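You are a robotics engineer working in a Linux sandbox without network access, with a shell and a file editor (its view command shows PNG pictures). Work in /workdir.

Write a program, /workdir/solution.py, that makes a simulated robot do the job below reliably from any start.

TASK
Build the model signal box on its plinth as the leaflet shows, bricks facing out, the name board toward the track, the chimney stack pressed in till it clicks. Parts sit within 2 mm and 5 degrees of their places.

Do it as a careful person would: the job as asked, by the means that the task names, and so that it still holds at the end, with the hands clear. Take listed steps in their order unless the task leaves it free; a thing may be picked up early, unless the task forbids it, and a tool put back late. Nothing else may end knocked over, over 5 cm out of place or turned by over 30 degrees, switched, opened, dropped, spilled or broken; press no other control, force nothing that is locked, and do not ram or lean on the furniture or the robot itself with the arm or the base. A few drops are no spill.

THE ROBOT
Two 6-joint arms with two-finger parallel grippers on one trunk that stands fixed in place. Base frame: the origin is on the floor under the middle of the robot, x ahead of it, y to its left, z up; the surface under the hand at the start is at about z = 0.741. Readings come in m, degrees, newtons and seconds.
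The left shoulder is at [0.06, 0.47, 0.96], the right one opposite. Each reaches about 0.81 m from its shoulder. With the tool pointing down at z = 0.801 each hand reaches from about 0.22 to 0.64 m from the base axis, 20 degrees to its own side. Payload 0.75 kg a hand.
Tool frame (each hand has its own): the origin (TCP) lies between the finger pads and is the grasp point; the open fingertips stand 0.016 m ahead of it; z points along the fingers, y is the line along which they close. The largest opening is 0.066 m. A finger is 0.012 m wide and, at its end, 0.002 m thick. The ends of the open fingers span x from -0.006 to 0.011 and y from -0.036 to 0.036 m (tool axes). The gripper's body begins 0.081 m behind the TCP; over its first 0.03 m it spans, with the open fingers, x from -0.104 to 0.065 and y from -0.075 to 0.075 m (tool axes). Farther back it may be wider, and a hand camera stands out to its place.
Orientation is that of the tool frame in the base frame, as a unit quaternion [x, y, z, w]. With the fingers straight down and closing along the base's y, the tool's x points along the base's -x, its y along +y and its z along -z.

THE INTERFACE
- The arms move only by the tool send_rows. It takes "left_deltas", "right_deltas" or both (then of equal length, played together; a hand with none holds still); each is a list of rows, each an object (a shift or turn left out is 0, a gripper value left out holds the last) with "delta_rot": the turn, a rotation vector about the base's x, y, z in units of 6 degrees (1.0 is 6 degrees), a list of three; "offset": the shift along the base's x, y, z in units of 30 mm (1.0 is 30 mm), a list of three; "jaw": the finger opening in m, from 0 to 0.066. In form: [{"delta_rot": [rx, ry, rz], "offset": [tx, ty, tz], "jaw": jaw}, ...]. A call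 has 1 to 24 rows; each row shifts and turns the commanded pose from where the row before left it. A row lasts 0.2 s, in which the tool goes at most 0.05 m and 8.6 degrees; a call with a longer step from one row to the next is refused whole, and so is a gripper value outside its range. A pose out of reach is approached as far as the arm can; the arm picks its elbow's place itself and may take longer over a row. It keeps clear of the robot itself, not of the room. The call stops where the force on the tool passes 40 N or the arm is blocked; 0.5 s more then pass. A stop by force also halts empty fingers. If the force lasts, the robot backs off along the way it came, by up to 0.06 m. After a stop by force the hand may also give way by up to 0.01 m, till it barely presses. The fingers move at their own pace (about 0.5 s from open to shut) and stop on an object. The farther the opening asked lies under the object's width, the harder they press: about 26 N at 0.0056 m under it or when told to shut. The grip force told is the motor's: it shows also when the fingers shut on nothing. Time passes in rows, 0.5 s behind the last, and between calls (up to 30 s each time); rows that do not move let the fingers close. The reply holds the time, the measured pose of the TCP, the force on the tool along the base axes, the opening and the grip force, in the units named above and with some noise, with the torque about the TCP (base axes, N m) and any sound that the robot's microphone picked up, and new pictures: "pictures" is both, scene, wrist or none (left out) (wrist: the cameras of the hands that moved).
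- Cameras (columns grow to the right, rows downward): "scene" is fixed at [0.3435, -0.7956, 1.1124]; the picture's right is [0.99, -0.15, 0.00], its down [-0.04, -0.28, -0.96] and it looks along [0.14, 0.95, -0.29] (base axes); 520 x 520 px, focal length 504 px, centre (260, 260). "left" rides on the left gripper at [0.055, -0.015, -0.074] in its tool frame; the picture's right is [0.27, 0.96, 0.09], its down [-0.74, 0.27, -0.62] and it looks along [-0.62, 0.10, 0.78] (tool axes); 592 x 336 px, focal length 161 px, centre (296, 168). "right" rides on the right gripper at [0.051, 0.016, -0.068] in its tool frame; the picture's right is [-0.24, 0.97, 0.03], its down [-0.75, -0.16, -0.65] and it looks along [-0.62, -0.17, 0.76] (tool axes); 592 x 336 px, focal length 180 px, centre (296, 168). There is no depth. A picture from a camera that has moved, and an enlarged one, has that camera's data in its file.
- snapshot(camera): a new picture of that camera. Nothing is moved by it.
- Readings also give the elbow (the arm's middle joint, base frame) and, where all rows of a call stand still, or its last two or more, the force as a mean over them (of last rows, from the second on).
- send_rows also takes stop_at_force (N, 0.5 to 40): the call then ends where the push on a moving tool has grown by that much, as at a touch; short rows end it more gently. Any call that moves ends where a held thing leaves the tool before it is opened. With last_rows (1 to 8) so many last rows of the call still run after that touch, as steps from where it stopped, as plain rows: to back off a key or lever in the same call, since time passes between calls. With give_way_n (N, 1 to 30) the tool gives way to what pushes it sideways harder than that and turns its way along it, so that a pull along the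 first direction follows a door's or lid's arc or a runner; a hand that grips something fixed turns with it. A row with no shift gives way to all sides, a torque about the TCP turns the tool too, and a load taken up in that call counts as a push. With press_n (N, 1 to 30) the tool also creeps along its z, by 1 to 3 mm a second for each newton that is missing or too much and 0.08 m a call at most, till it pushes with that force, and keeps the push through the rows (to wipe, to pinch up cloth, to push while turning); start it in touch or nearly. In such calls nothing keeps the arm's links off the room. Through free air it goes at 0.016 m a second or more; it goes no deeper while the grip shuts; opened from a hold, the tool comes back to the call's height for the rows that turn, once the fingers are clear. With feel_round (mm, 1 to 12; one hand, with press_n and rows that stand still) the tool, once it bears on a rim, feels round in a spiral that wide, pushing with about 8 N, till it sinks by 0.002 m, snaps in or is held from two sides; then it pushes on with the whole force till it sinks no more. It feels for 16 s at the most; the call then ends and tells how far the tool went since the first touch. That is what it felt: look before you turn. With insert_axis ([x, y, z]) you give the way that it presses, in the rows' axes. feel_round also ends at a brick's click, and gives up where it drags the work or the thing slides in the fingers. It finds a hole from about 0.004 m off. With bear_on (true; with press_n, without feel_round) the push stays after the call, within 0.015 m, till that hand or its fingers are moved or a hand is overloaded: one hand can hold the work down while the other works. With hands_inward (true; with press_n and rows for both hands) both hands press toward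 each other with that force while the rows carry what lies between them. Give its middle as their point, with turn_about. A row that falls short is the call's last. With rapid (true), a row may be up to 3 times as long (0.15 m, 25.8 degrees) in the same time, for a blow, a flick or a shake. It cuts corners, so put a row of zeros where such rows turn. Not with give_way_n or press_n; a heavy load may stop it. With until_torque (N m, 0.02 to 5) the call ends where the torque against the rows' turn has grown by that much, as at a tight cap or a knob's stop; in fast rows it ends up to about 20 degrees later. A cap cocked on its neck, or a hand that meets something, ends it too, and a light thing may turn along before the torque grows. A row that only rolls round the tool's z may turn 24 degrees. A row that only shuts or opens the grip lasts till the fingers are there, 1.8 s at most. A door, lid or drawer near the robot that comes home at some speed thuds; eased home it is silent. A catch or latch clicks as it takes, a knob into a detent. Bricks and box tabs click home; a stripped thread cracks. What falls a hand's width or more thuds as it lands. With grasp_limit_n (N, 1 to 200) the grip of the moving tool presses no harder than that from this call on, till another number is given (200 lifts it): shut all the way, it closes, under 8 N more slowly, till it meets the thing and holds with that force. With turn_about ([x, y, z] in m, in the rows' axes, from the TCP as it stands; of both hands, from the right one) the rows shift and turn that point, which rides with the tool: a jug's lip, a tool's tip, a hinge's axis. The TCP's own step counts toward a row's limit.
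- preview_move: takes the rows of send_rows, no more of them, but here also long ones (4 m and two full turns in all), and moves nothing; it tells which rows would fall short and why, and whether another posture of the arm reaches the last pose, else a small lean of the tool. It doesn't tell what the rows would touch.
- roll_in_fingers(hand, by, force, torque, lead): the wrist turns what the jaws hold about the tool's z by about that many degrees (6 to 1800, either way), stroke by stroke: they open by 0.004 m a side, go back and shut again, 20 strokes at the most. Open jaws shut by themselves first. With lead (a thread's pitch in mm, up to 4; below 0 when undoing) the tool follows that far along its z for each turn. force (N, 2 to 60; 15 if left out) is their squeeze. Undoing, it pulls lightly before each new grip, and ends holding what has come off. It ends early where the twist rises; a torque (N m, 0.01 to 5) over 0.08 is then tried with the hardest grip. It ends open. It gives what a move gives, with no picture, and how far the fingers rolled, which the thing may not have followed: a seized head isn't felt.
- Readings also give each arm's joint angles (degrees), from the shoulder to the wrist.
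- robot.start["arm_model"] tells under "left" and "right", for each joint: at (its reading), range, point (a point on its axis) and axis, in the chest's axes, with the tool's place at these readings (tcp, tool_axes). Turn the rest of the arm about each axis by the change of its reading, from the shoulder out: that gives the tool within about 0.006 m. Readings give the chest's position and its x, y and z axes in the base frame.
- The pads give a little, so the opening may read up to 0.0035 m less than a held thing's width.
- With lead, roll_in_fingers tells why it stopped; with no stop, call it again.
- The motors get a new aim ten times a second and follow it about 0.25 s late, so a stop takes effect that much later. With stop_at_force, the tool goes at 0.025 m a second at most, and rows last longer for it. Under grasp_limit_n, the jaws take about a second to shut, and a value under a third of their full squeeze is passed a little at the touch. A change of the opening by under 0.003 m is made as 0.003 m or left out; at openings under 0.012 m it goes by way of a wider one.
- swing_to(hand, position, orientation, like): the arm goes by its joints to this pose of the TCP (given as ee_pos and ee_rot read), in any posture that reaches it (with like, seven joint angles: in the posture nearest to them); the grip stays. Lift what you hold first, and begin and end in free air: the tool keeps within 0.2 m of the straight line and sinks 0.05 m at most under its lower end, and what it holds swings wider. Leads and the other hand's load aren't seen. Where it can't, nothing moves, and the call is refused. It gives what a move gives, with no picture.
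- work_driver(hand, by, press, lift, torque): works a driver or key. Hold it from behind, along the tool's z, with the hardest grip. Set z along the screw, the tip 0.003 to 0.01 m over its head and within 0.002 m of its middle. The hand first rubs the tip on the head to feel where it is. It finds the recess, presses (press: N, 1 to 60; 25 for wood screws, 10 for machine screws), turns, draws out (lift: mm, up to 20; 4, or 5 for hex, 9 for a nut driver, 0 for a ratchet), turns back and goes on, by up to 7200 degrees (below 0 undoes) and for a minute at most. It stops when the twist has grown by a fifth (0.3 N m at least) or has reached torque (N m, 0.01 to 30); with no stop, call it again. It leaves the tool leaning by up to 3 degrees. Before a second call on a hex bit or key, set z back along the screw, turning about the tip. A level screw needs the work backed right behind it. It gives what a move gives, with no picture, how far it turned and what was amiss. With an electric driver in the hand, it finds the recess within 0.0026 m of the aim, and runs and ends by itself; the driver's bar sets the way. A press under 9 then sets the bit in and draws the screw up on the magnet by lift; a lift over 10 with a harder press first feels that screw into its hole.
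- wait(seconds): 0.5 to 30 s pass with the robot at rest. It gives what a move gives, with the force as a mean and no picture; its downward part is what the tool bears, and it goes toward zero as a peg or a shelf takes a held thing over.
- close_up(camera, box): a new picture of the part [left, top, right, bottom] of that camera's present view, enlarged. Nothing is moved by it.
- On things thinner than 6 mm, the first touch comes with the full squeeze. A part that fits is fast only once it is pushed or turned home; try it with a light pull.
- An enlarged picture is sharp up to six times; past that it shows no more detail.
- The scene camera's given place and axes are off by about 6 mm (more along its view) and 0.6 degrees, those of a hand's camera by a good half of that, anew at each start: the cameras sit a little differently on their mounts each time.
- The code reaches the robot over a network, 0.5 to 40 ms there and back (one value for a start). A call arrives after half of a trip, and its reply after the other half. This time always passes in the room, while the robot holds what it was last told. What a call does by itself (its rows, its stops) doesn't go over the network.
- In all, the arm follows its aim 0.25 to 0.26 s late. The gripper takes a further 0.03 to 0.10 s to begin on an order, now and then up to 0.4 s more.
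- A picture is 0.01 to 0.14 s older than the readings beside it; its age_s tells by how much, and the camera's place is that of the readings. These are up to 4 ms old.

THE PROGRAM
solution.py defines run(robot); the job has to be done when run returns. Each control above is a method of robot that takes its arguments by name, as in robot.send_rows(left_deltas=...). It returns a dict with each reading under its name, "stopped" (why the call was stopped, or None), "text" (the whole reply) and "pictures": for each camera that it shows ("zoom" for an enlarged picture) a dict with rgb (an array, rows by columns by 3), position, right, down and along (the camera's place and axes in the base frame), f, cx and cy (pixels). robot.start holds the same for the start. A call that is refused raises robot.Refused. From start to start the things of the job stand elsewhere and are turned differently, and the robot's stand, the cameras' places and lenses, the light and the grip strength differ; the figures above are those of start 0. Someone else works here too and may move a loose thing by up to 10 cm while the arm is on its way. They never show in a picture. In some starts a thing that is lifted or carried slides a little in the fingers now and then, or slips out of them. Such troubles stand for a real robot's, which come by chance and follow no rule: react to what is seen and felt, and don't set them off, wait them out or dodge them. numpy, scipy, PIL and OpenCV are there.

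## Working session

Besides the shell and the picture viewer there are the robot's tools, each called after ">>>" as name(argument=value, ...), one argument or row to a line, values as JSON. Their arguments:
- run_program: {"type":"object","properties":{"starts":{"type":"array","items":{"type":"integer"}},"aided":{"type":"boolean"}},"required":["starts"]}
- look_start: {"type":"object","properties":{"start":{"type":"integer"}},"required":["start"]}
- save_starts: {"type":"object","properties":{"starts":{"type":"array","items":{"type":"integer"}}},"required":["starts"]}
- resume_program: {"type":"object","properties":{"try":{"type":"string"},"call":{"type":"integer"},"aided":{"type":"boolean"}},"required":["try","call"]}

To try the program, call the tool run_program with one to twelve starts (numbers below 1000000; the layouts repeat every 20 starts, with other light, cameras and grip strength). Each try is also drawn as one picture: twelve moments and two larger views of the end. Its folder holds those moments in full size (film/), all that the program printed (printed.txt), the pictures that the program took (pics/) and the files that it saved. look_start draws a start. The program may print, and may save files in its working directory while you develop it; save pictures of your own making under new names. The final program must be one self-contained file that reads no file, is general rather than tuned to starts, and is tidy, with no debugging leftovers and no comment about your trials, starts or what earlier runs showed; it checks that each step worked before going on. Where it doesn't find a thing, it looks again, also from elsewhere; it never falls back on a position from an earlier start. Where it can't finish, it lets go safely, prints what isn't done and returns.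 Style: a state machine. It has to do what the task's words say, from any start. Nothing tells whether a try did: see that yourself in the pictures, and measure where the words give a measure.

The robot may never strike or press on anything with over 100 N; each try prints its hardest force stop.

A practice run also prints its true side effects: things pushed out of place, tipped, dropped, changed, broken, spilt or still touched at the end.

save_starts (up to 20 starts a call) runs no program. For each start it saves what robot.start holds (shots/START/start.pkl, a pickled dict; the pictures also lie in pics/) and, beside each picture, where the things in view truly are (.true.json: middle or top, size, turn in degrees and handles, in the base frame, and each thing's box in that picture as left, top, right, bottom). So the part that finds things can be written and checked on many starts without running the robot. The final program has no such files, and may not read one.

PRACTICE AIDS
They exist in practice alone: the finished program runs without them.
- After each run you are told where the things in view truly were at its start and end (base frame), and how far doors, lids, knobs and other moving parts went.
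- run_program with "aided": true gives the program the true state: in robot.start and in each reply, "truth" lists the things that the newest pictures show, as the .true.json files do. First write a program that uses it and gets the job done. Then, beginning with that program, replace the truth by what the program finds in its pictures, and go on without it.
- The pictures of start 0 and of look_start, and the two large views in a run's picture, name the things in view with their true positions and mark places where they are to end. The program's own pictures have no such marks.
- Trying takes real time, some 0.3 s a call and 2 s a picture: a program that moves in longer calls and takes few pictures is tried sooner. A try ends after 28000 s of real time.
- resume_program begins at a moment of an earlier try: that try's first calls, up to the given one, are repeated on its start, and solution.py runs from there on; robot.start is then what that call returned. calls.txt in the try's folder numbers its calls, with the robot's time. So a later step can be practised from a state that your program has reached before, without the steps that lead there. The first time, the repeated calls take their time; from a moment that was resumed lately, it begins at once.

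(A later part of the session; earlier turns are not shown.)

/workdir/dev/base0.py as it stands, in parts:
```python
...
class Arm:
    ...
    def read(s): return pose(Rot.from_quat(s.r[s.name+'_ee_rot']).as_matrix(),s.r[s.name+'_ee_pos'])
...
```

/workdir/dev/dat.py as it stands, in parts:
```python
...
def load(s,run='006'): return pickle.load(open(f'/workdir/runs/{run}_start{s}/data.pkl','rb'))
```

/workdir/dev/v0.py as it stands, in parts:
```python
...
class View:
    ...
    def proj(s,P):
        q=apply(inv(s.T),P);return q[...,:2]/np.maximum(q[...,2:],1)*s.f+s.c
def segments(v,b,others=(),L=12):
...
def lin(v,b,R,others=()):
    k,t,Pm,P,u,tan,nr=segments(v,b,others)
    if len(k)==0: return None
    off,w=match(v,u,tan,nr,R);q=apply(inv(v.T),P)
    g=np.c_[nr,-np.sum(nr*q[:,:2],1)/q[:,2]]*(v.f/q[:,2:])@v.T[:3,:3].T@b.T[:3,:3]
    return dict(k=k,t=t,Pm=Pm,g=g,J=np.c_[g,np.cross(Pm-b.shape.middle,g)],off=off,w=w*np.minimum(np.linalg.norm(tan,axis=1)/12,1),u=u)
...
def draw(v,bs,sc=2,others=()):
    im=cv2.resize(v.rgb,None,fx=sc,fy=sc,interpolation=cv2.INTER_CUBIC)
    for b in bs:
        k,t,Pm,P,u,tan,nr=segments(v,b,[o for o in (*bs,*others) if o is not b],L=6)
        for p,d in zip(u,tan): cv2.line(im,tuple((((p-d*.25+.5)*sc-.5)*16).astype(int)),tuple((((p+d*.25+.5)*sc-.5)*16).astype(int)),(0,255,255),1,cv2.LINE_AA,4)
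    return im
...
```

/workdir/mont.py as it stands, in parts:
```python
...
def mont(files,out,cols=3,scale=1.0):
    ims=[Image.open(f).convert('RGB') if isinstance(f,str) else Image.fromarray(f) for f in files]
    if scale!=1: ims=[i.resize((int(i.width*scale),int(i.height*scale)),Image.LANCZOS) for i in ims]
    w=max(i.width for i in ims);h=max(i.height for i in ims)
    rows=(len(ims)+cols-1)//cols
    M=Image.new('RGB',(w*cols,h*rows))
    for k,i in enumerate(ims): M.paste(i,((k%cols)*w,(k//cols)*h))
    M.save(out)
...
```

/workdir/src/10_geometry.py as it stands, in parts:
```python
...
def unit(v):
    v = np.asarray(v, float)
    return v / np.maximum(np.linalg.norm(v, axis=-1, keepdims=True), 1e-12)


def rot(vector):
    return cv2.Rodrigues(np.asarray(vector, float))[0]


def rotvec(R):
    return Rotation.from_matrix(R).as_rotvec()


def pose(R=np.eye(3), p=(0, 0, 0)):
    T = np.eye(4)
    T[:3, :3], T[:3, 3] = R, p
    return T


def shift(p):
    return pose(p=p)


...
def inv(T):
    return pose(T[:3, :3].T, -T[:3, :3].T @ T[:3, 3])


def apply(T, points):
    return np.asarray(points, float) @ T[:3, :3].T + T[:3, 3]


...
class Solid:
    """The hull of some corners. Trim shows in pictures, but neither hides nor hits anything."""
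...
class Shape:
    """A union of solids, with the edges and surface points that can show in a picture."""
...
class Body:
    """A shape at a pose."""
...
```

```bash
cd /workdir && cat dev/base0.py dev/truth.py dev/dat.py dev/t4.py dev/t5.py dev/collect1.py
```

```text
import numpy as np, pickle, time
from scipy.spatial.transform import Rotation as Rot
np.set_printoptions(precision=2,suppress=True,linewidth=200)
def Rx(a): return Rot.from_rotvec([a,0,0]).as_matrix()
def Ry(a): return Rot.from_rotvec([0,a,0]).as_matrix()
def Rz(a): return Rot.from_rotvec([0,0,a]).as_matrix()
def pose(R=np.eye(3),p=(0,0,0)):
    T=np.eye(4);T[:3,:3]=R;T[:3,3]=p;return T
RT=np.array([[0,0,1],[0,1,0],[-1,0,0.]])
DOWN=np.diag([-1.,1,-1])
L1,L2,L3,A0=0.30585,0.3,0.1997,np.radians(11.23)
def fk(q,sg):
    R1=Rz(sg*q[0]);S=np.array([0.06,-sg*0.47,0.96])
    e=S+R1@Ry(q[1]+A0)@[0,0,L1]
    R3=R1@Ry(q[1]+q[2]-np.pi/2);w=e+R3[:,0]*L2
    R=R3@Rx(sg*q[3])@Ry(q[4])@Rx(sg*q[5])@RT
    return pose(R,w+R[:,2]*L3)
def ik(T,sg):
    S=np.array([0.06,-sg*0.47,0.96]);w=T[:3,3]-T[:3,2]*L3-S
    az=np.arctan2(w[1],w[0]);r=np.hypot(w[0],w[1]);d=np.linalg.norm(w)
    if d>L1+L2-0.012: return None
    a=np.arctan2(r,w[2])-np.arccos((L1**2+d*d-L2**2)/(2*L1*d))
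    b=np.pi-np.arccos((L1**2+L2**2-d*d)/(2*L1*L2))
    q2=a-A0;q3=b+A0
    M=(Rz(az)@Ry(q2+q3-np.pi/2)).T@T[:3,:3]@RT.T
    q5=np.arccos(M[0,0]);q4=np.arctan2(M[1,0],-M[2,0]);q6=np.arctan2(M[0,1],M[0,2])
    return np.array([sg*az,q2,q3,sg*q4,q5,sg*q6])
class Arm:
    def __init__(s,robot,name):
        s.robot,s.name=robot,name;s.sg=1 if name=='right' else -1
        s.r=robot.start;s.cmd=s.read()
        p=robot.start['pictures'][name];s.f=p['f']
        s.mount=np.linalg.inv(s.cmd)@campose(p)
    def read(s): return pose(Rot.from_quat(s.r[s.name+'_ee_rot']).as_matrix(),s.r[s.name+'_ee_pos'])
    def path(s,Ts,**k):
        rows=[]
        for T in Ts:
            rows.append({'offset':list((T[:3,3]-s.cmd[:3,3])/0.03),'delta_rot':list(Rot.from_matrix(T[:3,:3]@s.cmd[:3,:3].T).as_rotvec(degrees=True)/6)});s.cmd=T
        for i in range(0,len(rows),24):
            s.r=s.robot.send_rows(**{s.name+'_deltas':rows[i:i+24]},**k)
            if s.r['stopped']: print('STOP',s.r['stopped'])
    def joint(s,q):
        q0=ik(s.cmd,s.sg)
        for n in range(1,200):
            Ts=[s.cmd]+[fk(q0+(q-q0)*(i+1)/n,s.sg) for i in range(n)]
            if all(np.linalg.norm(a[:3,3]-b[:3,3])<0.035 and Rot.from_matrix(a[:3,:3]@b[:3,:3].T).magnitude()<0.14 for a,b in zip(Ts,Ts[1:])): break
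        s.path(Ts[1:])
    def jaw(s,w): s.r=s.robot.send_rows(**{s.name+'_deltas':[{'jaw':w}]})
    def look_pose(s,t,R,d,px=(296,60)):
        ray=np.array([(px[0]-296)/s.f,(px[1]-168)/s.f,1]);ray=s.mount[:3,:3]@ray/np.linalg.norm(ray)
        return pose(R,np.array(t)-R@(s.mount[:3,3]+d*ray))
def campose(p):
    R=np.array([p['right'],p['down'],p['along']]).T
    u,_,v=np.linalg.svd(R)
    return pose(u@v,p['position'])
import json,collections,numpy as np
TRUE=collections.defaultdict(dict)
for s in range(20):
    for c in ['scene','left','right']:
        for t in json.load(open(f'/workdir/shots/{s}/pics/000_{c}.true.json'))['things']:
            TRUE[t['name']][s]=t
if __name__=='__main__':
    sc={s:t['size'][0]/0.615 for s,t in TRUE['signal box kit board'].items()}
    for n,d in TRUE.items():
        if 'size' not in list(d.values())[0]: print(n,[t['centre'] for t in d.values()]);continue
        S=np.array([t['size'] for t in d.values()])*1000;k=np.array([sc[s] for s in d])[:,None]
        print(n,len(d),((S-0.5)/k).max(0).round(2),((S+0.5)/k).min(0).round(2))
    for s,t in TRUE['signal box leaflet'].items(): print(s,t['centre'],t['yaw'],t['size'],t['tilt'],TRUE['signal box plinth'][s]['centre'],TRUE['signal box plinth'][s]['yaw'])
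    for s in range(20):
        p=TRUE['signal box plinth'][s];b=TRUE['signal box kit board'][s];a=np.radians(p['yaw'])
        d=(np.array(b['centre'])-p['centre'])/sc[s]*1000
        print((round(d[0]*np.cos(a)+d[1]*np.sin(a),1).item(),round(-d[0]*np.sin(a)+d[1]*np.cos(a),1).item()),end='')
import pickle,sys,numpy as np,cv2
sys.path.insert(0,'/workdir')
from mont import mont
def load(s,run='006'): return pickle.load(open(f'/workdir/runs/{run}_start{s}/data.pkl','rb'))
from v0 import *
import base0
exec(open('/workdir/src/20_kit.py').read())
out={}
for st in (0,7,13,18):
    o,tr=load(st);s=scale(tr);T=tpose(tr['signal box plinth'])
    b=Body(Shape([x for x in plinth_solids() if x.paint or not x.trim],s,8),T);b2=Body(Shape(plinth_solids(),s,8),T)
    for i,p in enumerate(o):
        if p['tag']=='wide':
            v=View(p);coarse(v,b,25,(-6,-3,0,3,6),1);fit(v,b,(3,3,2,2,2));z=View(o[i+1]);z.T=v.T;fit(z,b,(5,4,3,2));q=fit(z,b2,(2,2))
            if q>0.7: out.setdefault((st,p['cam']),[]).append(dict(T=z.T,T0=z.T0,read=p['read'],cmd=p['cmd'],q=p['q'],fit=q,plinth=T))
    for h in('left','right'): print(st,h,np.array([x['fit'] for x in out[st,h]]))
pickle.dump(out,open('cal.pkl','wb'))
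from v0 import *
import base0
from scipy.optimize import least_squares
C=pickle.load(open('cal.pkl','rb'))
def mm(T): T=T.copy();T[:3,3]*=1000;return T
def chain(q,sg):
    R1=rot(Z*sg*q[0]);S=np.array([60,-sg*470,960.]);e=S+R1@rot(Y*(q[1]+base0.A0))@Z*305.85
    R3=R1@rot(Y*(q[1]+q[2]-np.pi/2));w=e+R3[:,0]*300;R4=R3@rot(X*sg*q[3]);R=R4@rot(Y*q[4])@rot(X*sg*q[5])@base0.RT
    ax=np.array([Z*sg,R1[:,1],R1[:,1],R3[:,0]*sg,R4[:,1],R[:,2]*sg]);pts=np.array([S,S,e,w,w,w])
    T=pose(R,w+R[:,2]*199.7)
    ms=[(0.8,(S+e)/2+(e-S)*.17,1),(0.7,(e+w)/2+(w-e)*.15,2),(0.75,apply(T,[-5,0,-105]),5)]
    tau=np.array([sum(np.cross(p-pts[j],-Z*m*9.81)@ax[j] for m,p,last in ms if j<=last) for j in range(6)])/1000
    return T,tau
for (st,h),L in C.items():
    sg=1 if h=='right' else -1
    M=[inv(mm(x['read']))@x['T0'] for x in L];M0=M[0]@untwist(np.mean([twist(inv(M[0])@m) for m in M],0))
    def ikm(T): T=T.copy();T[:3,3]/=1000;return base0.ik(T,sg)
    L=[x for x in L if ikm(x['T0']@inv(M0)) is not None]
    Q=np.array([ikm(x['T0']@inv(M0)) for x in L]);Qc=np.array([base0.ik(x['cmd'],sg) for x in L]);tau=np.array([chain(q,sg)[1] for q in Q])
    c=L[0]['plinth'][:3,3];lag=Qc-Q
    def model(p):
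        out=[]
        for i,x in enumerate(L):
            q=Q[i]+p[:6]+p[6:12]*tau[i]+p[25:31]*np.tanh(tau[i]/0.05)+p[31:37]*np.sign(lag[i]-np.median(lag,0))
            Tm=x['T'].copy();Tm[:3,3]=c+(Tm[:3,3]-c)*(1+p[24]);Tm=shift(c)@untwist(p[18:24])@shift(-c)@Tm@inv(M0@untwist(p[12:18]))
            out.append((chain(q,sg)[0],Tm,q))
        return out
    def res(p,sig): return np.r_[np.concatenate([twist(inv(a)@b)*[1,1,1,200,200,200] for a,b,_ in model(p)])/0.5,p/sig]
    for name,k,bl,dr in (('sag',.03,1e-9,1e-9),('all',.03,.02,.01)):
        sig=np.r_[[.05]*6,[k]*6,[3]*3,[.006]*3,[.5]*3,1e-5,1e-5,.006,.001,[bl]*6,[dr]*6]
        u=np.zeros(37)
        for it in range(3):
            r0=res(u*sig,sig);J=np.array([(res((u+d*0.01)*sig,sig)-r0)/0.01 for d in np.eye(37)]).T;w=np.ones(len(r0))
            for _ in range(8):
                du=-np.linalg.solve(J.T*w@J,J.T@(w*r0));w[:-37]=1/(1+((r0+J@du)[:-37]/2)**2)
            u+=du
        p=u*sig;e=res(p,sig)[:-37].reshape(-1,6)*0.5
        print(st,h,name,len(L),'rms',np.median(abs(e),0)*1.48)
    print('   off',np.degrees(p[:6]),'sag/Nm',np.degrees(p[6:12]),'mount',p[12:15],np.degrees(p[15:18]),'\n   play',np.degrees(p[25:31]),'dir',np.degrees(p[31:37]))

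print(np.c_[np.degrees(lag),np.degrees(Q)[:,2],[1000*(x['cmd'][:3,3]-x['read'][:3,3]) for x in L]].round(1))
def run(robot):
    rng=np.random.default_rng(1)
    L,Rr=Arm(robot,'left'),Arm(robot,'right')
    tr={t['name']:t for t in robot.start['truth']}
    out=[]
    def zoom(cam,box,tag,arm=None):
        p=dict(robot.close_up(camera=cam,box=[int(b) for b in box])['pictures']['zoom']);p.update(cam=cam,tag=tag)
        if arm: p.update(read=arm.read(),cmd=arm.cmd,q=arm.r[cam+'_joint angles'],jaw=arm.r[cam+'_grip_width'])
        out.append(p)
    for a in (L,Rr):
        print(np.degrees(ik(a.cmd,a.sg)),robot.start['arm_model'][a.name]['at'])
        a.park=ik(pose(DOWN,[0.3,-a.sg*0.33,1.08]),a.sg);a.joint(a.park)
    zoom('scene',[0,0,520,520],'all')
    for n,t in tr.items():
        if 'size' not in t or 'plug' in n or 'board' in n or 'leaf' in n: continue
        p=robot.start['pictures']['scene'];c=np.linalg.inv(campose(p))@np.r_[t['centre'],1]
        u=c[:2]/c[2]*p['f']+260;h=max(44,max(t['size'])*0.55*p['f']/c[2])
        u=np.clip(u,h,520-h);zoom('scene',[u[0]-h,u[1]-h,u[0]+h,u[1]+h],n)
    pl=np.array(tr['signal box plinth']['centre'])
    for a in (L,Rr):
        k=0
        while k<NV:
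            lean=rng.uniform(0,0.75);d=rng.uniform(0,6.28)
            R=Rot.from_rotvec([lean*np.cos(d),lean*np.sin(d),0]).as_matrix()@Rz(rng.uniform(-3.14,3.14))@DOWN
            T=a.look_pose(pl,R,rng.uniform(0.2,0.3));q=ik(T,a.sg)
            if q is None or T[2,3]<0.87 or T[0,3]>0.52 or abs(q[5])>2.9 or not 0.3<q[4]<2.1 or abs(q[3])>1.4: continue
            a.joint(q);k+=1
            zoom(a.name,[0,0,592,336],'wide',a);zoom(a.name,[180,0,412,132],'plinth',a)
        a.joint(ik(pose(DOWN,[pl[0],pl[1]-a.sg*0.25,0.92]),a.sg))
        for w in (0.066,0.04,0.02,0.0):
            a.jaw(w);zoom(a.name,[0,0,592,336],'fingers',a);zoom(a.name,[200,70,392,179],'tips',a)
        a.jaw(0.066)
        if a is Rr:
            for yaw in (0.3,0.4,0.5,0.6,0.7,0.8):
                q=ik(a.look_pose([pl[0]+0.385,pl[1]-0.01,0.87],Rz(yaw)@Ry(-0.95)@DOWN,0.45),a.sg)
                if q is not None: break
            a.joint(q)
            zoom(a.name,[0,0,592,336],'leafwide',a)
            for y in (0,60):
                for x in (185,290): zoom(a.name,[x,y,x+120,y+68],'leaf',a)
        a.joint(a.park)
    pickle.dump((out,tr),open('data.pkl','wb'))
NV=24
```

View /workdir/start0/pics/000_scene.png

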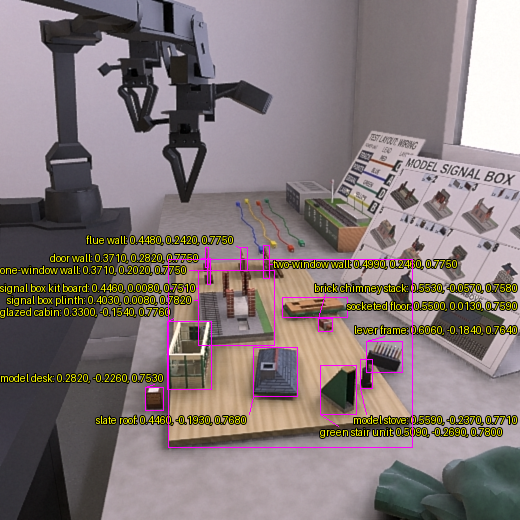

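```bash
cd /workdir && cat shots/2/pics/000_scene.true.json | python3 -c "
import json,sys
d=json.load(sys.stdin)
print([k for k in d])
for t in d['things']: print(t)
"; cat mont.py; cd dev; python3 -c "
from dat import *
o,tr=load(13)
w=[p['rgb'] for p in o if p['tag']=='wide'][:3]+[p['rgb'] for p in o if p['tag']=='plinth'][:3]
mont([w[0],w[3],w[1],w[4],w[2],w[5]],'/tmp/a.png',2,1)
"
```

```text
['time_s', 'things']
{'name': 'two-window wall', 'centre': [0.528, 0.211, 0.767], 'size': [0.084, 0.005, 0.045], 'yaw': -97.0, 'tilt': 0, 'foot_top_z': [0.744, 0.789], 'box': [187, 344, 193, 398]}
{'name': 'flue wall', 'centre': [0.461, 0.219, 0.767], 'size': [0.084, 0.007, 0.045], 'yaw': -97.0, 'tilt': 3, 'foot_top_z': [0.744, 0.789], 'box': [234, 342, 240, 396]}
{'name': 'door wall', 'centre': [0.403, 0.253, 0.767], 'size': [0.029, 0.005, 0.045], 'yaw': -89.0, 'tilt': 0, 'foot_top_z': [0.744, 0.789], 'box': [278, 355, 286, 393]}
{'name': 'one-window wall', 'centre': [0.383, 0.19, 0.767], 'size': [0.029, 0.005, 0.045], 'yaw': -97.0, 'tilt': 0, 'foot_top_z': [0.744, 0.789], 'box': [281, 338, 286, 363]}
{'name': 'socketed floor', 'centre': [0.512, -0.024, 0.752], 'size': [0.1, 0.045, 0.015], 'yaw': 69.0, 'tilt': 0, 'foot_top_z': [0.744, 0.759], 'box': [172, 313, 210, 335]}
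{'name': 'lever frame', 'centre': [0.57, 0.089, 0.761], 'size': [0.043, 0.011, 0.033], 'yaw': 43.0, 'tilt': 0, 'foot_top_z': [0.744, 0.777], 'box': [149, 331, 173, 357]}
{'name': 'model stove', 'centre': [0.267, -0.034, 0.74], 'size': [0.012, 0.012, 0.038], 'yaw': 167.0, 'tilt': 91, 'foot_top_z': [0.734, 0.746], 'box': [300, 316, 319, 324]}
{'name': 'model desk', 'centre': [0.279, 0.03, 0.74], 'size': [0.019, 0.011, 0.024], 'yaw': -140.0, 'tilt': 90, 'foot_top_z': [0.734, 0.745], 'box': [306, 326, 322, 337]}
{'name': 'glazed cabin', 'centre': [0.517, -0.174, 0.768], 'size': [0.098, 0.043, 0.047], 'yaw': -143.0, 'tilt': 0, 'foot_top_z': [0.744, 0.792], 'box': [161, 280, 208, 313]}
{'name': 'slate roof', 'centre': [0.399, -0.185, 0.76], 'size': [0.108, 0.053, 0.031], 'yaw': -68.0, 'tilt': 0, 'foot_top_z': [0.744, 0.775], 'box': [215, 288, 252, 307]}
{'name': 'green stair unit', 'centre': [0.463, -0.256, 0.772], 'size': [0.043, 0.015, 0.055], 'yaw': 77.0, 'tilt': 0, 'foot_top_z': [0.744, 0.799], 'box': [202, 271, 210, 295]}
{'name': 'brick chimney stack', 'centre': [0.608, 0.149, 0.74], 'size': [0.013, 0.013, 0.031], 'yaw': 58.0, 'tilt': 87, 'foot_top_z': [0.733, 0.748], 'box': [128, 366, 145, 381]}
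{'name': 'signal box plinth', 'centre': [0.393, 0.004, 0.774], 'size': [0.179, 0.108, 0.059], 'yaw': -97.0, 'tilt': 0, 'foot_top_z': [0.744, 0.803], 'box': [226, 295, 289, 347]}
{'name': 'signal box kit board', 'centre': [0.433, -0.001, 0.743], 'size': [0.604, 0.274, 0.019], 'yaw': -97.0, 'tilt': 0, 'foot_top_z': [0.734, 0.753], 'box': [135, 288, 345, 421]}
import sys
from PIL import Image
def mont(files,out,cols=3,scale=1.0):
    ims=[Image.open(f).convert('RGB') if isinstance(f,str) else Image.fromarray(f) for f in files]
    if scale!=1: ims=[i.resize((int(i.width*scale),int(i.height*scale)),Image.LANCZOS) for i in ims]
    w=max(i.width for i in ims);h=max(i.height for i in ims)
    rows=(len(ims)+cols-1)//cols
    M=Image.new('RGB',(w*cols,h*rows))
    for k,i in enumerate(ims): M.paste(i,((k%cols)*w,(k//cols)*h))
    M.save(out)
if __name__=='__main__':
    mont(sys.argv[4:],sys.argv[1],int(sys.argv[2]),float(sys.argv[3]))
```

View /tmp/a.png

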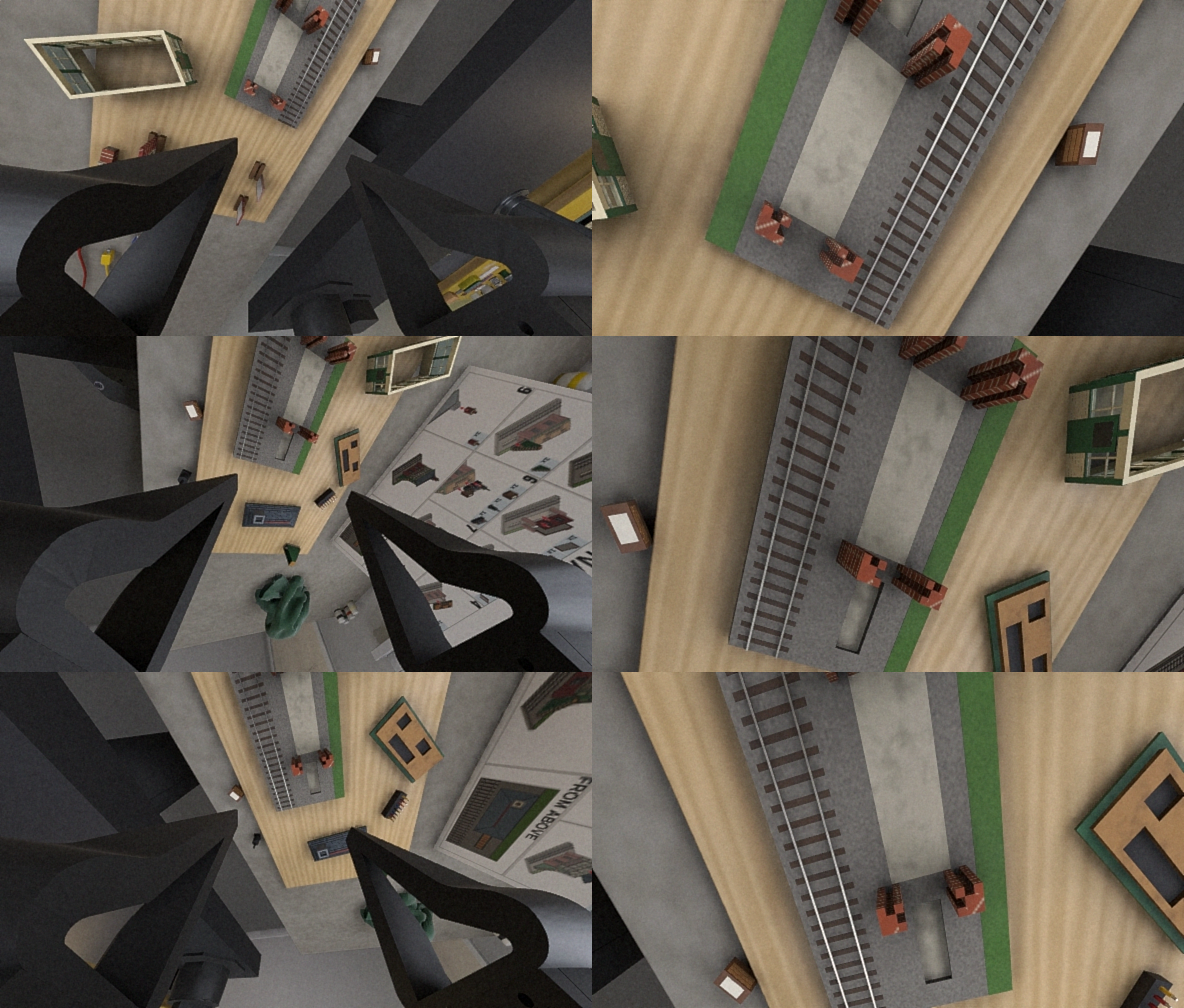

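```bash
cd /workdir/dev; export OMP_NUM_THREADS=1; cat > t6.py <<'E'
from v0 import *
def mm(T): T=T.copy();T[:3,3]*=1000;return T
for st in (0,7,13,18):
    o,tr=load(st)
    for p in o:
        if p['tag']=='fingers':
            M=inv(mm(p['read']))@View(p).T
            print(st,p['cam'],p['jaw'],M[:3,3],M[:3,2],p['f'])
o,tr=load(0)
w=[(255*(p['rgb']/255.)**0.6).astype(np.uint8) for p in o if p['tag'] in('fingers','tips') and p['cam']=='right']
mont(w,'/tmp/a.png',2,1.25)
E
python3 t6.py
```

```text
0 left 0.066 [ 54.41 -14.86 -73.43] [-0.62  0.1   0.78] 161.3
0 left 0.04 [ 54.55 -14.7  -73.42] [-0.62  0.1   0.78] 161.3
0 left 0.02 [ 54.45 -14.65 -73.45] [-0.62  0.1   0.78] 161.3
0 left 0.0 [ 54.55 -14.65 -73.45] [-0.62  0.1   0.78] 161.3
0 right 0.066 [ 51.52  16.4  -67.59] [-0.62 -0.17  0.76] 179.8
0 right 0.04 [ 51.72  16.23 -67.95] [-0.62 -0.17  0.76] 179.8
0 right 0.02 [ 51.55  16.06 -67.52] [-0.62 -0.17  0.76] 179.8
0 right 0.0 [ 51.61  16.19 -67.58] [-0.62 -0.17  0.76] 179.8
7 left 0.066 [ 51.91 -14.55 -72.62] [-0.63  0.2   0.75] 164.4
7 left 0.04 [ 51.86 -14.8  -73.05] [-0.63  0.2   0.75] 164.4
7 left 0.0201 [ 51.92 -14.5  -73.05] [-0.63  0.2   0.75] 164.4
7 left 0.0 [ 51.81 -14.31 -72.9 ] [-0.63  0.2   0.75] 164.4
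7 right 0.066 [ 48.62   9.88 -67.4 ] [-0.55 -0.2   0.81] 191.8
7 right 0.04 [ 48.74   9.97 -67.3 ] [-0.55 -0.19  0.81] 191.8
7 right 0.0201 [ 48.74   9.97 -67.3 ] [-0.55 -0.19  0.81] 191.8
7 right 0.0 [ 48.74   9.97 -67.3 ] [-0.55 -0.19  0.81] 191.8
13 left 0.0661 [ 44.06 -14.69 -68.91] [-0.53  0.16  0.84] 164.5
13 left 0.04 [ 44.06 -14.79 -68.91] [-0.53  0.16  0.84] 164.5
13 left 0.02 [ 44.16 -14.99 -69.11] [-0.52  0.16  0.84] 164.5
13 left 0.0 [ 44.16 -15.09 -69.11] [-0.52  0.16  0.84] 164.5
13 right 0.0661 [ 55.02  19.44 -70.77] [-0.59 -0.22  0.78] 163.3
13 right 0.04 [ 55.18  19.38 -70.94] [-0.59 -0.22  0.78] 163.3
13 right 0.02 [ 54.99  19.22 -70.72] [-0.58 -0.22  0.78] 163.3
13 right 0.0 [ 55.12  19.54 -70.97] [-0.59 -0.22  0.78] 163.3
18 left 0.066 [ 44.47 -13.55 -68.52] [-0.58  0.11  0.81] 193.6
18 left 0.04 [ 44.66 -13.49 -68.66] [-0.58  0.11  0.81] 193.6
18 left 0.0201 [ 44.73 -13.65 -68.6 ] [-0.58  0.11  0.81] 193.6
18 left 0.0 [ 44.57 -13.6  -68.62] [-0.58  0.11  0.81] 193.6
18 right 0.066 [ 54.86   8.44 -72.35] [-0.62 -0.2   0.76] 179.2
18 right 0.04 [ 54.86   8.44 -72.35] [-0.62 -0.2   0.76] 179.2
18 right 0.0201 [ 54.86   8.44 -72.35] [-0.62 -0.2   0.76] 179.2
18 right 0.0 [ 54.86   8.44 -72.35] [-0.62 -0.2   0.76] 179.2
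```

View /tmp/a.png

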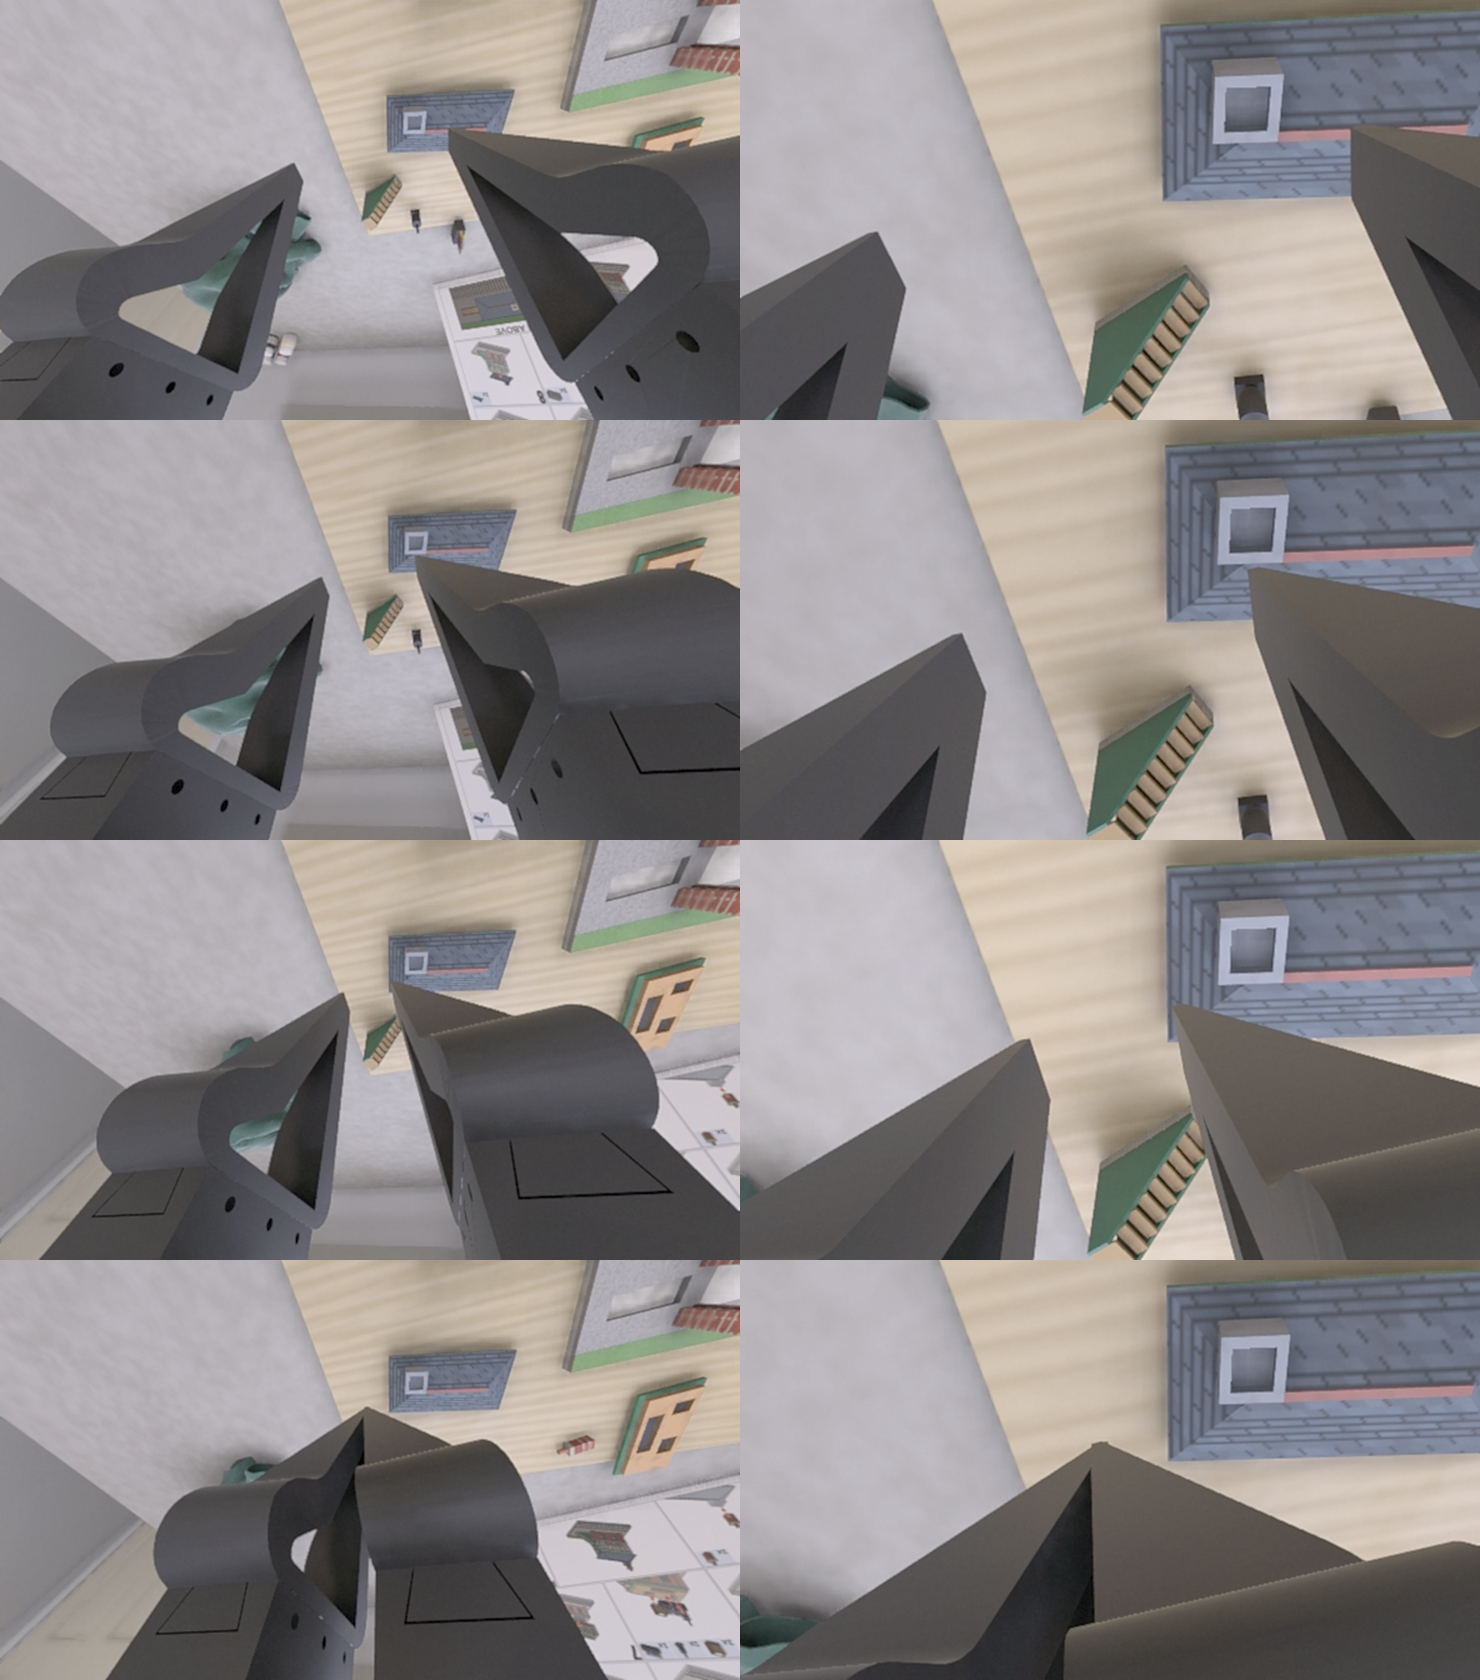

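```bash
cd /workdir/dev; export OMP_NUM_THREADS=1; ls /tmp/items_* ; cat > t7.py <<'E'
from v0 import *
def mm(T): T=T.copy();T[:3,3]*=1000;return T
names='xb xf sb sf a t0 b cx cz r'.split()
p0=np.array([-3,7,-.38,.30,.105,1.0,.42,14,-48,13.])
sig=np.array([2,2,.05,.05,.03,1,.05,3,3,3])
def finger(p,side):
    xb,xf,sb,sf,a,t0,b,cx,cz,r=p
    def ex(pts,cap=99): return Solid([(x,side*y,z) for x,z in pts for y in (a*(16-z),t0+b*(16-z))],'finger')
    ring=np.arange(24)*np.pi/12
    return Shape([ex([(xb,16),(xf,16),(xf+sf*62,-46),(xb+sb*62,-46)]),ex([(cx+r*np.cos(t),cz+r*np.sin(t)) for t in ring])],1,50)
cams=[]
for st in (0,7,13,18):
    o,tr=load(st)
    for h in ('left','right'):
        ps=[p for p in o if p['tag'] in('fingers','tips') and p['cam']==h]
        M=inv(mm(ps[0]['read']))@View(ps[0]).T
        cams.append(dict(M0=M,M=M.copy(),views=[(View(p),p['jaw']*1000) for p in ps],n=(st,h)))
def bodies(F,j): return [Body(F[0],shift([0,j/2,0])),Body(F[1],shift([0,-j/2,0]))]
p=p0.copy();F=[finger(p,1),finger(p,-1)]
# coarse translation search
for c in cams:
    g=np.array(list(itertools.product(np.arange(-10,10.1,1),repeat=3)));S=np.zeros(len(g))
    for v,j in c['views'][::2]:
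        v.T=c['M'];B=bodies(F,j);I=cv2.GaussianBlur(v.img.mean(2),(0,0),2)
        gx=cv2.Sobel(I,-1,1,0);gy=cv2.Sobel(I,-1,0,1)
        for b,o in (B,B[::-1]):
            k,t,Pm,P,u,tan,nr=segments(v,b,[o],8);ok=Pm[:,2]>-25
            uv=v.proj(P[ok][None]+g[:,None]).astype(np.float32)
            S+=np.minimum(abs(cv2.remap(gx,uv,None,1)*nr[ok,0]+cv2.remap(gy,uv,None,1)*nr[ok,1]),1.2).sum(1)
    c['M']=shift(-g[S.argmax()])@c['M'];print(c['n'],g[S.argmax()])
for R in (8,8,6,6,4,4,3,3,2,2):
    F=[finger(p,1),finger(p,-1)];Fd=[[finger(p+d*sig*1e-3,s) for s in (1,-1)] for d in np.eye(len(p))]
    rows=[];offs=[];ws=[]
    for ci,c in enumerate(cams):
        for vi,(v,j) in enumerate(c['views']):
            v.T=c['M'];B=bodies(F,j)
            for si,(b,o) in enumerate((B,B[::-1])):
                m=lin(v,b,R*(1+vi%2),[o])
                if m is None: continue
                J=np.zeros((len(m['k']),len(p)+6*len(cams)));P=apply(b.T,m['Pm'])-c['M'][:3,3]
                J[:,len(p)+6*ci:len(p)+6*ci+6]=-np.c_[m['g'],np.cross(P,m['g'])]
                E=F[si].ends[m['k']]
                for i in range(len(p)):
                    E2=Fd[i][si].ends;kk=np.linalg.norm(E.mean(1)[:,None]-E2.mean(1)[None],axis=2).argmin(1);a=E2[kk,0];d=unit(E2[kk,1]-a)
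                    J[:,i]=np.sum(m['g']*(a+d*np.sum((m['Pm']-a)*d,1)[:,None]-m['Pm']),1)/(sig[i]*1e-3)
                alongy=abs(unit(E[:,1]-E[:,0])[:,1])>0.99;long=np.linalg.norm(E[:,1]-E[:,0],axis=1)>6
                rows.append(J);offs.append(m['off']);ws.append(m['w']*np.where(long&~alongy,1,np.where(alongy,0.1,0.02)))
    J=np.concatenate(rows);off=np.concatenate(offs);w0=np.concatenate(ws)
    cur=np.r_[p-p0,np.concatenate([np.r_[c['M'][:3,3]-c['M0'][:3,3],rotvec(c['M'][:3,:3]@c['M0'][:3,:3].T)] for c in cams])]
    S=np.r_[sig,np.tile([3.5]*3+[.006]*3,len(cams))];x=np.zeros(len(S))
    for it in range(6):
        r=off-J@x;w=w0/(1+(r/(R*.25))**2);x=np.linalg.solve(J.T*w@J+np.diag(R/S**2),J.T@(w*off)-R*cur/S**2)
    p+=x[:len(p)]
    for ci,c in enumerate(cams):
        d=x[len(p)+6*ci:][:6];c['M']=pose(rot(d[3:])@c['M'][:3,:3],c['M'][:3,3]+d[:3])
    print(R,np.median(abs(r[w0>.3])),dict(zip(names,p.round(3).tolist())))
print(cur[len(p):].reshape(-1,6)*[1,1,1,57,57,57])
ims=[]
for c in (cams[1],cams[4]):
    for v,j in [c['views'][i] for i in (0,1,4,5)]:
        v.T=c['M'];v.rgb=(255*(v.rgb/255.)**0.6).astype(np.uint8);ims.append(draw(v,bodies(F,j),1))
mont(ims,'/tmp/a.png',2,1.2)
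E
python3 t7.py
```

```text
/tmp/items_board.pkl
/tmp/items_cabin.pkl
/tmp/items_chimney.pkl
/tmp/items_desk.pkl
/tmp/items_door wall.pkl
/tmp/items_floor.pkl
/tmp/items_flue wall.pkl
/tmp/items_lever frame.pkl
/tmp/items_one-window wall.pkl
/tmp/items_plinth.pkl
/tmp/items_roof.pkl
/tmp/items_stairs.pkl
/tmp/items_stove.pkl
/tmp/items_two-window wall.pkl
(0, 'left') [-4.  3.  1.]
(0, 'right') [5. 3. 2.]
(7, 'left') [ 3.  0. -1.]
(7, 'right') [ 1. -1.  1.]
(13, 'left') [-3.  0.  0.]
(13, 'right') [-3.  7. -6.]
(18, 'left') [-1.  4.  3.]
(18, 'right') [ 0.  2. -8.]
8 1.2451880493900278 {'xb': -3.168, 'xf': 7.637, 'sb': -0.35, 'sf': 0.233, 'a': 0.096, 't0': 0.806, 'b': 0.419, 'cx': 13.852, 'cz': -49.1, 'r': 12.529}
8 0.766106883139555 {'xb': -3.117, 'xf': 7.72, 'sb': -0.325, 'sf': 0.201, 'a': 0.086, 't0': 0.075, 'b': 0.438, 'cx': 13.653, 'cz': -50.498, 'r': 12.436}
6 0.6669801111769211 {'xb': -3.111, 'xf': 7.525, 'sb': -0.307, 'sf': 0.203, 'a': 0.079, 't0': 0.128, 'b': 0.432, 'cx': 13.777, 'cz': -51.097, 'r': 12.397}
6 0.6860212245989482 {'xb': -3.114, 'xf': 7.458, 'sb': -0.299, 'sf': 0.205, 'a': 0.076, 't0': 0.121, 'b': 0.429, 'cx': 13.82, 'cz': -51.28, 'r': 12.371}
4 0.6341723330663264 {'xb': -3.08, 'xf': 7.34, 'sb': -0.3, 'sf': 0.208, 'a': 0.076, 't0': 0.435, 'b': 0.423, 'cx': 13.822, 'cz': -51.291, 'r': 12.372}
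4 0.6198741010394632 {'xb': -3.065, 'xf': 7.271, 'sb': -0.3, 'sf': 0.209, 'a': 0.076, 't0': 0.678, 'b': 0.418, 'cx': 13.835, 'cz': -51.277, 'r': 12.37}
3 0.5012220439057845 {'xb': -3.021, 'xf': 7.112, 'sb': -0.304, 'sf': 0.212, 'a': 0.078, 't0': 1.228, 'b': 0.41, 'cx': 13.789, 'cz': -51.204, 'r': 12.401}
3 0.41452838752884946 {'xb': -3.002, 'xf': 7.056, 'sb': -0.308, 'sf': 0.213, 'a': 0.079, 't0': 1.472, 'b': 0.408, 'cx': 13.685, 'cz': -51.106, 'r': 12.442}
2 0.32799901464924297 {'xb': -2.953, 'xf': 7.052, 'sb': -0.316, 'sf': 0.211, 'a': 0.083, 't0': 1.597, 'b': 0.413, 'cx': 13.34, 'cz': -50.847, 'r': 12.566}
2 0.2969370214252661 {'xb': -2.926, 'xf': 7.076, 'sb': -0.321, 'sf': 0.209, 'a': 0.085, 't0': 1.612, 'b': 0.418, 'cx': 13.096, 'cz': -50.676, 'r': 12.651}
[[ 3.92 -1.71 -3.01  0.57  0.16  0.02]
 [-5.66 -3.28 -5.22 -0.19 -0.15  0.06]
 [-3.11  0.46 -3.21  0.5  -0.12 -0.24]
 [-0.56  1.17 -5.96 -0.04 -0.11 -0.07]
 [ 2.63  1.07 -0.6   0.29 -0.25  0.02]
 [ 2.41 -7.6   1.55 -0.35  0.46 -0.06]
 [ 1.59 -3.74 -4.38  0.24 -0.37  0.07]
 [-0.62 -2.15  5.53 -0.26  0.03 -0.03]]
```

View /tmp/a.png

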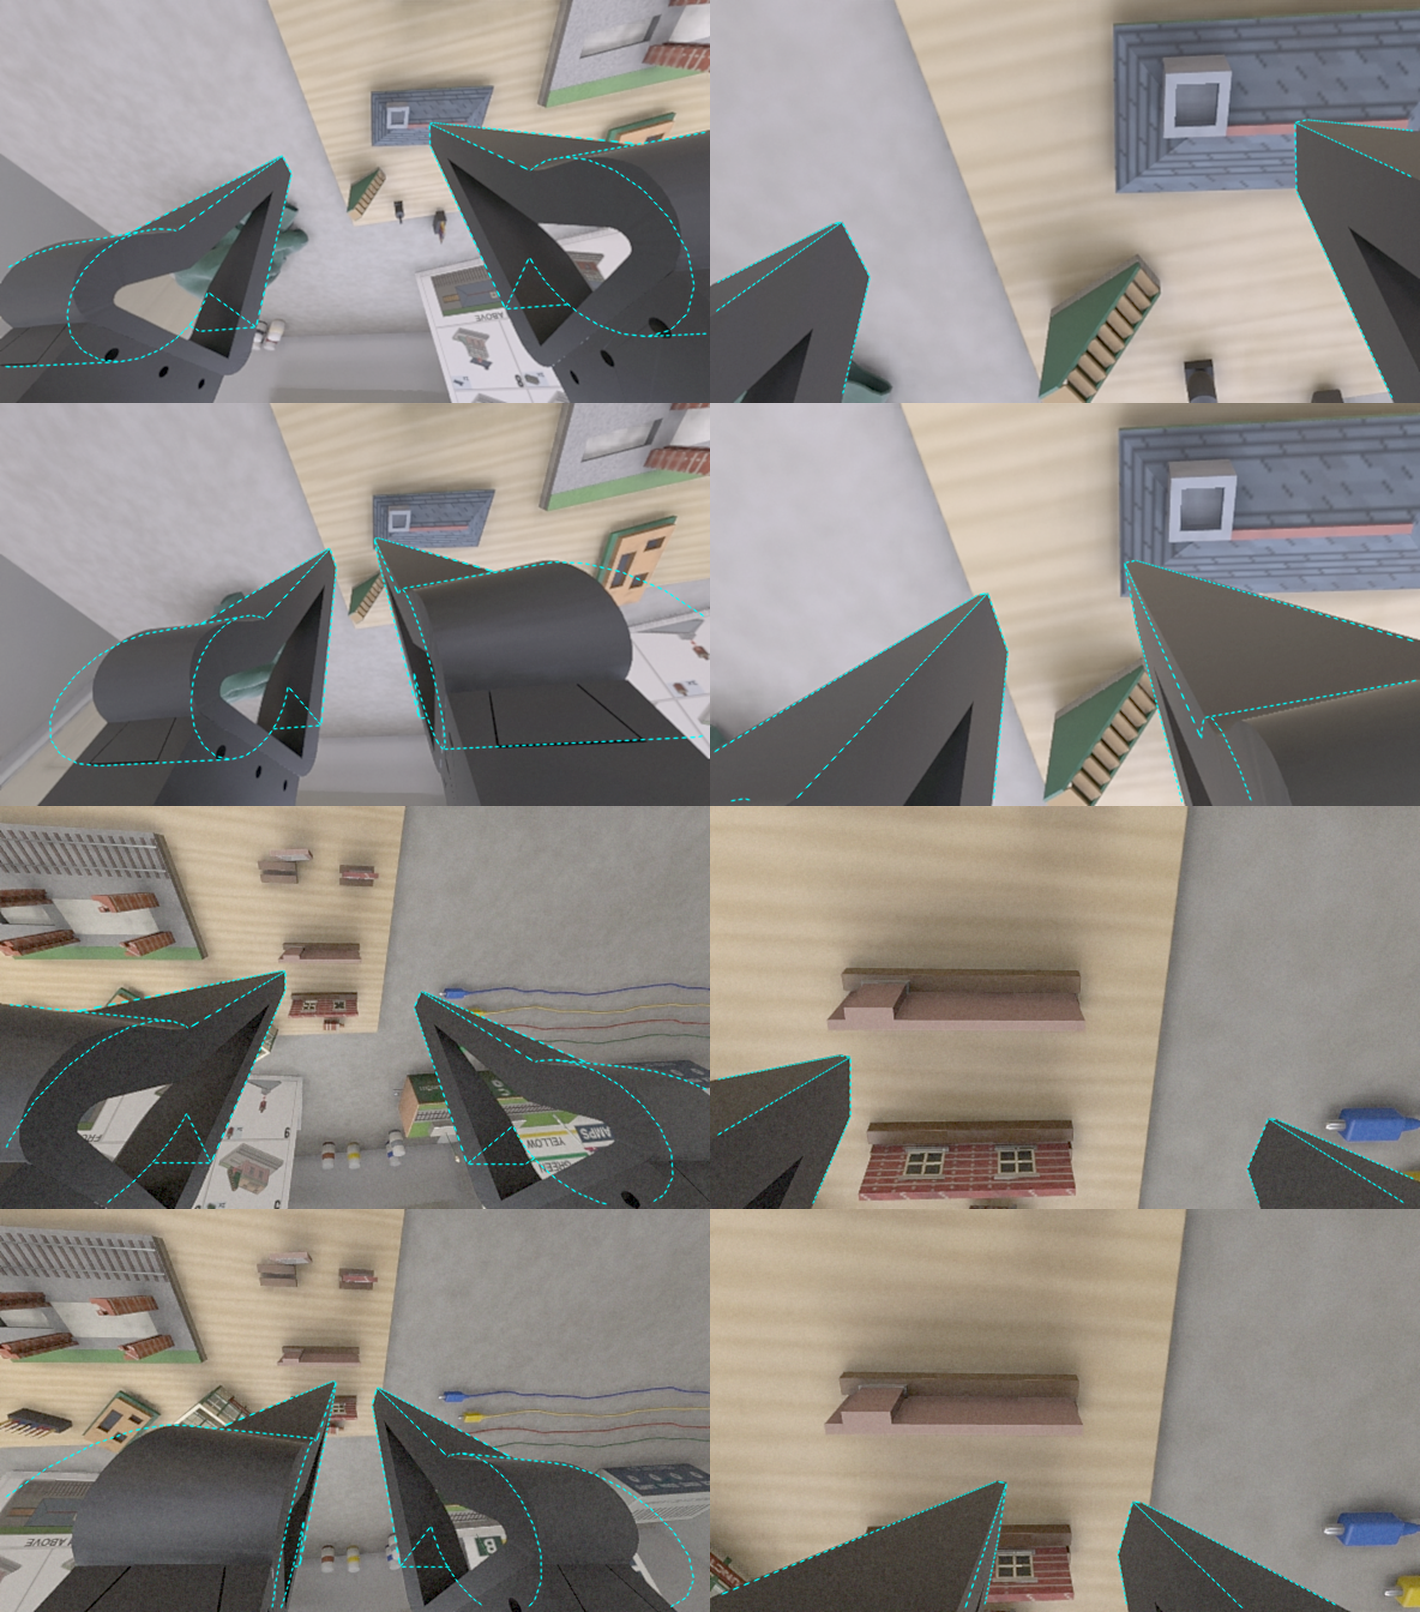

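```bash
cd /workdir/dev; export OMP_NUM_THREADS=1; python3 - <<'E'
s=open('t7.py').read()
s=s.replace("cx cz r'","cx cz r cap y0'").replace("p0=np.array([-3,7,-.38,.30,.105,1.0,.42,14,-48,13.])","p0=np.array([-2.9,7.1,-.33,.21,.09,1.6,.42,13,-50,12.7,24,0])").replace("3,3,3])","3,3,3,3,.3])")
s=s.replace("cx,cz,r=p","cx,cz,r,cap,y0=p").replace("def ex(pts,cap=99): return Solid([(x,side*y,z) for x,z in pts for y in (a*(16-z),t0+b*(16-z))],'finger')","def ex(pts,cap=None): return Solid([(x,side*y,z) for x,z in pts for y in (y0+a*(16-z),t0+b*(16-z) if cap is None else cap+a*(-50-z))],'finger')").replace("for t in ring])","for t in ring],cap)")
s=s.replace("for R in (8,8,6,6,4,4,3,3,2,2):","for R in (8,8,6,6,4,4,3,3)+(2,)*14:").replace("0.1,0.02","0.1,0.1")
open('t7.py','w').write(s)
E
python3 t7.py | tail -14
```

```text
2 0.23805550109572732 {'xb': -2.936, 'xf': 6.986, 'sb': -0.36, 'sf': 0.2, 'a': 0.101, 't0': 1.738, 'b': 0.436, 'cx': 14.103, 'cz': -51.192, 'r': 12.264, 'cap': 24.977, 'y0': -0.1}
2 0.23866199855080772 {'xb': -2.934, 'xf': 6.987, 'sb': -0.361, 'sf': 0.2, 'a': 0.101, 't0': 1.739, 'b': 0.436, 'cx': 14.096, 'cz': -51.187, 'r': 12.26, 'cap': 25.028, 'y0': -0.101}
2 0.23969684262493338 {'xb': -2.93, 'xf': 6.99, 'sb': -0.361, 'sf': 0.2, 'a': 0.101, 't0': 1.741, 'b': 0.437, 'cx': 14.088, 'cz': -51.174, 'r': 12.253, 'cap': 25.092, 'y0': -0.103}
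2 0.23869824178592106 {'xb': -2.928, 'xf': 6.993, 'sb': -0.361, 'sf': 0.199, 'a': 0.101, 't0': 1.737, 'b': 0.437, 'cx': 14.091, 'cz': -51.168, 'r': 12.241, 'cap': 25.158, 'y0': -0.104}
2 0.23835355144522918 {'xb': -2.925, 'xf': 6.995, 'sb': -0.362, 'sf': 0.199, 'a': 0.102, 't0': 1.737, 'b': 0.437, 'cx': 14.088, 'cz': -51.158, 'r': 12.236, 'cap': 25.208, 'y0': -0.106}
2 0.23779028355618173 {'xb': -2.923, 'xf': 6.997, 'sb': -0.362, 'sf': 0.199, 'a': 0.102, 't0': 1.736, 'b': 0.437, 'cx': 14.083, 'cz': -51.141, 'r': 12.235, 'cap': 25.266, 'y0': -0.107}
[[ 3.83 -2.3  -2.56  0.29  0.11 -0.1 ]
 [-5.99 -3.44 -5.08 -0.22  0.01 -0.08]
 [-3.43  0.04 -2.68  0.24 -0.06 -0.28]
 [-0.99  0.87 -5.79 -0.13  0.11 -0.23]
 [ 2.41  0.74 -0.19  0.08 -0.22 -0.01]
 [ 2.41 -7.57  2.06 -0.24  0.36 -0.16]
 [ 1.36 -3.77 -4.08  0.14 -0.29  0.19]
 [-0.68 -2.49  5.9  -0.36  0.   -0.22]]
```

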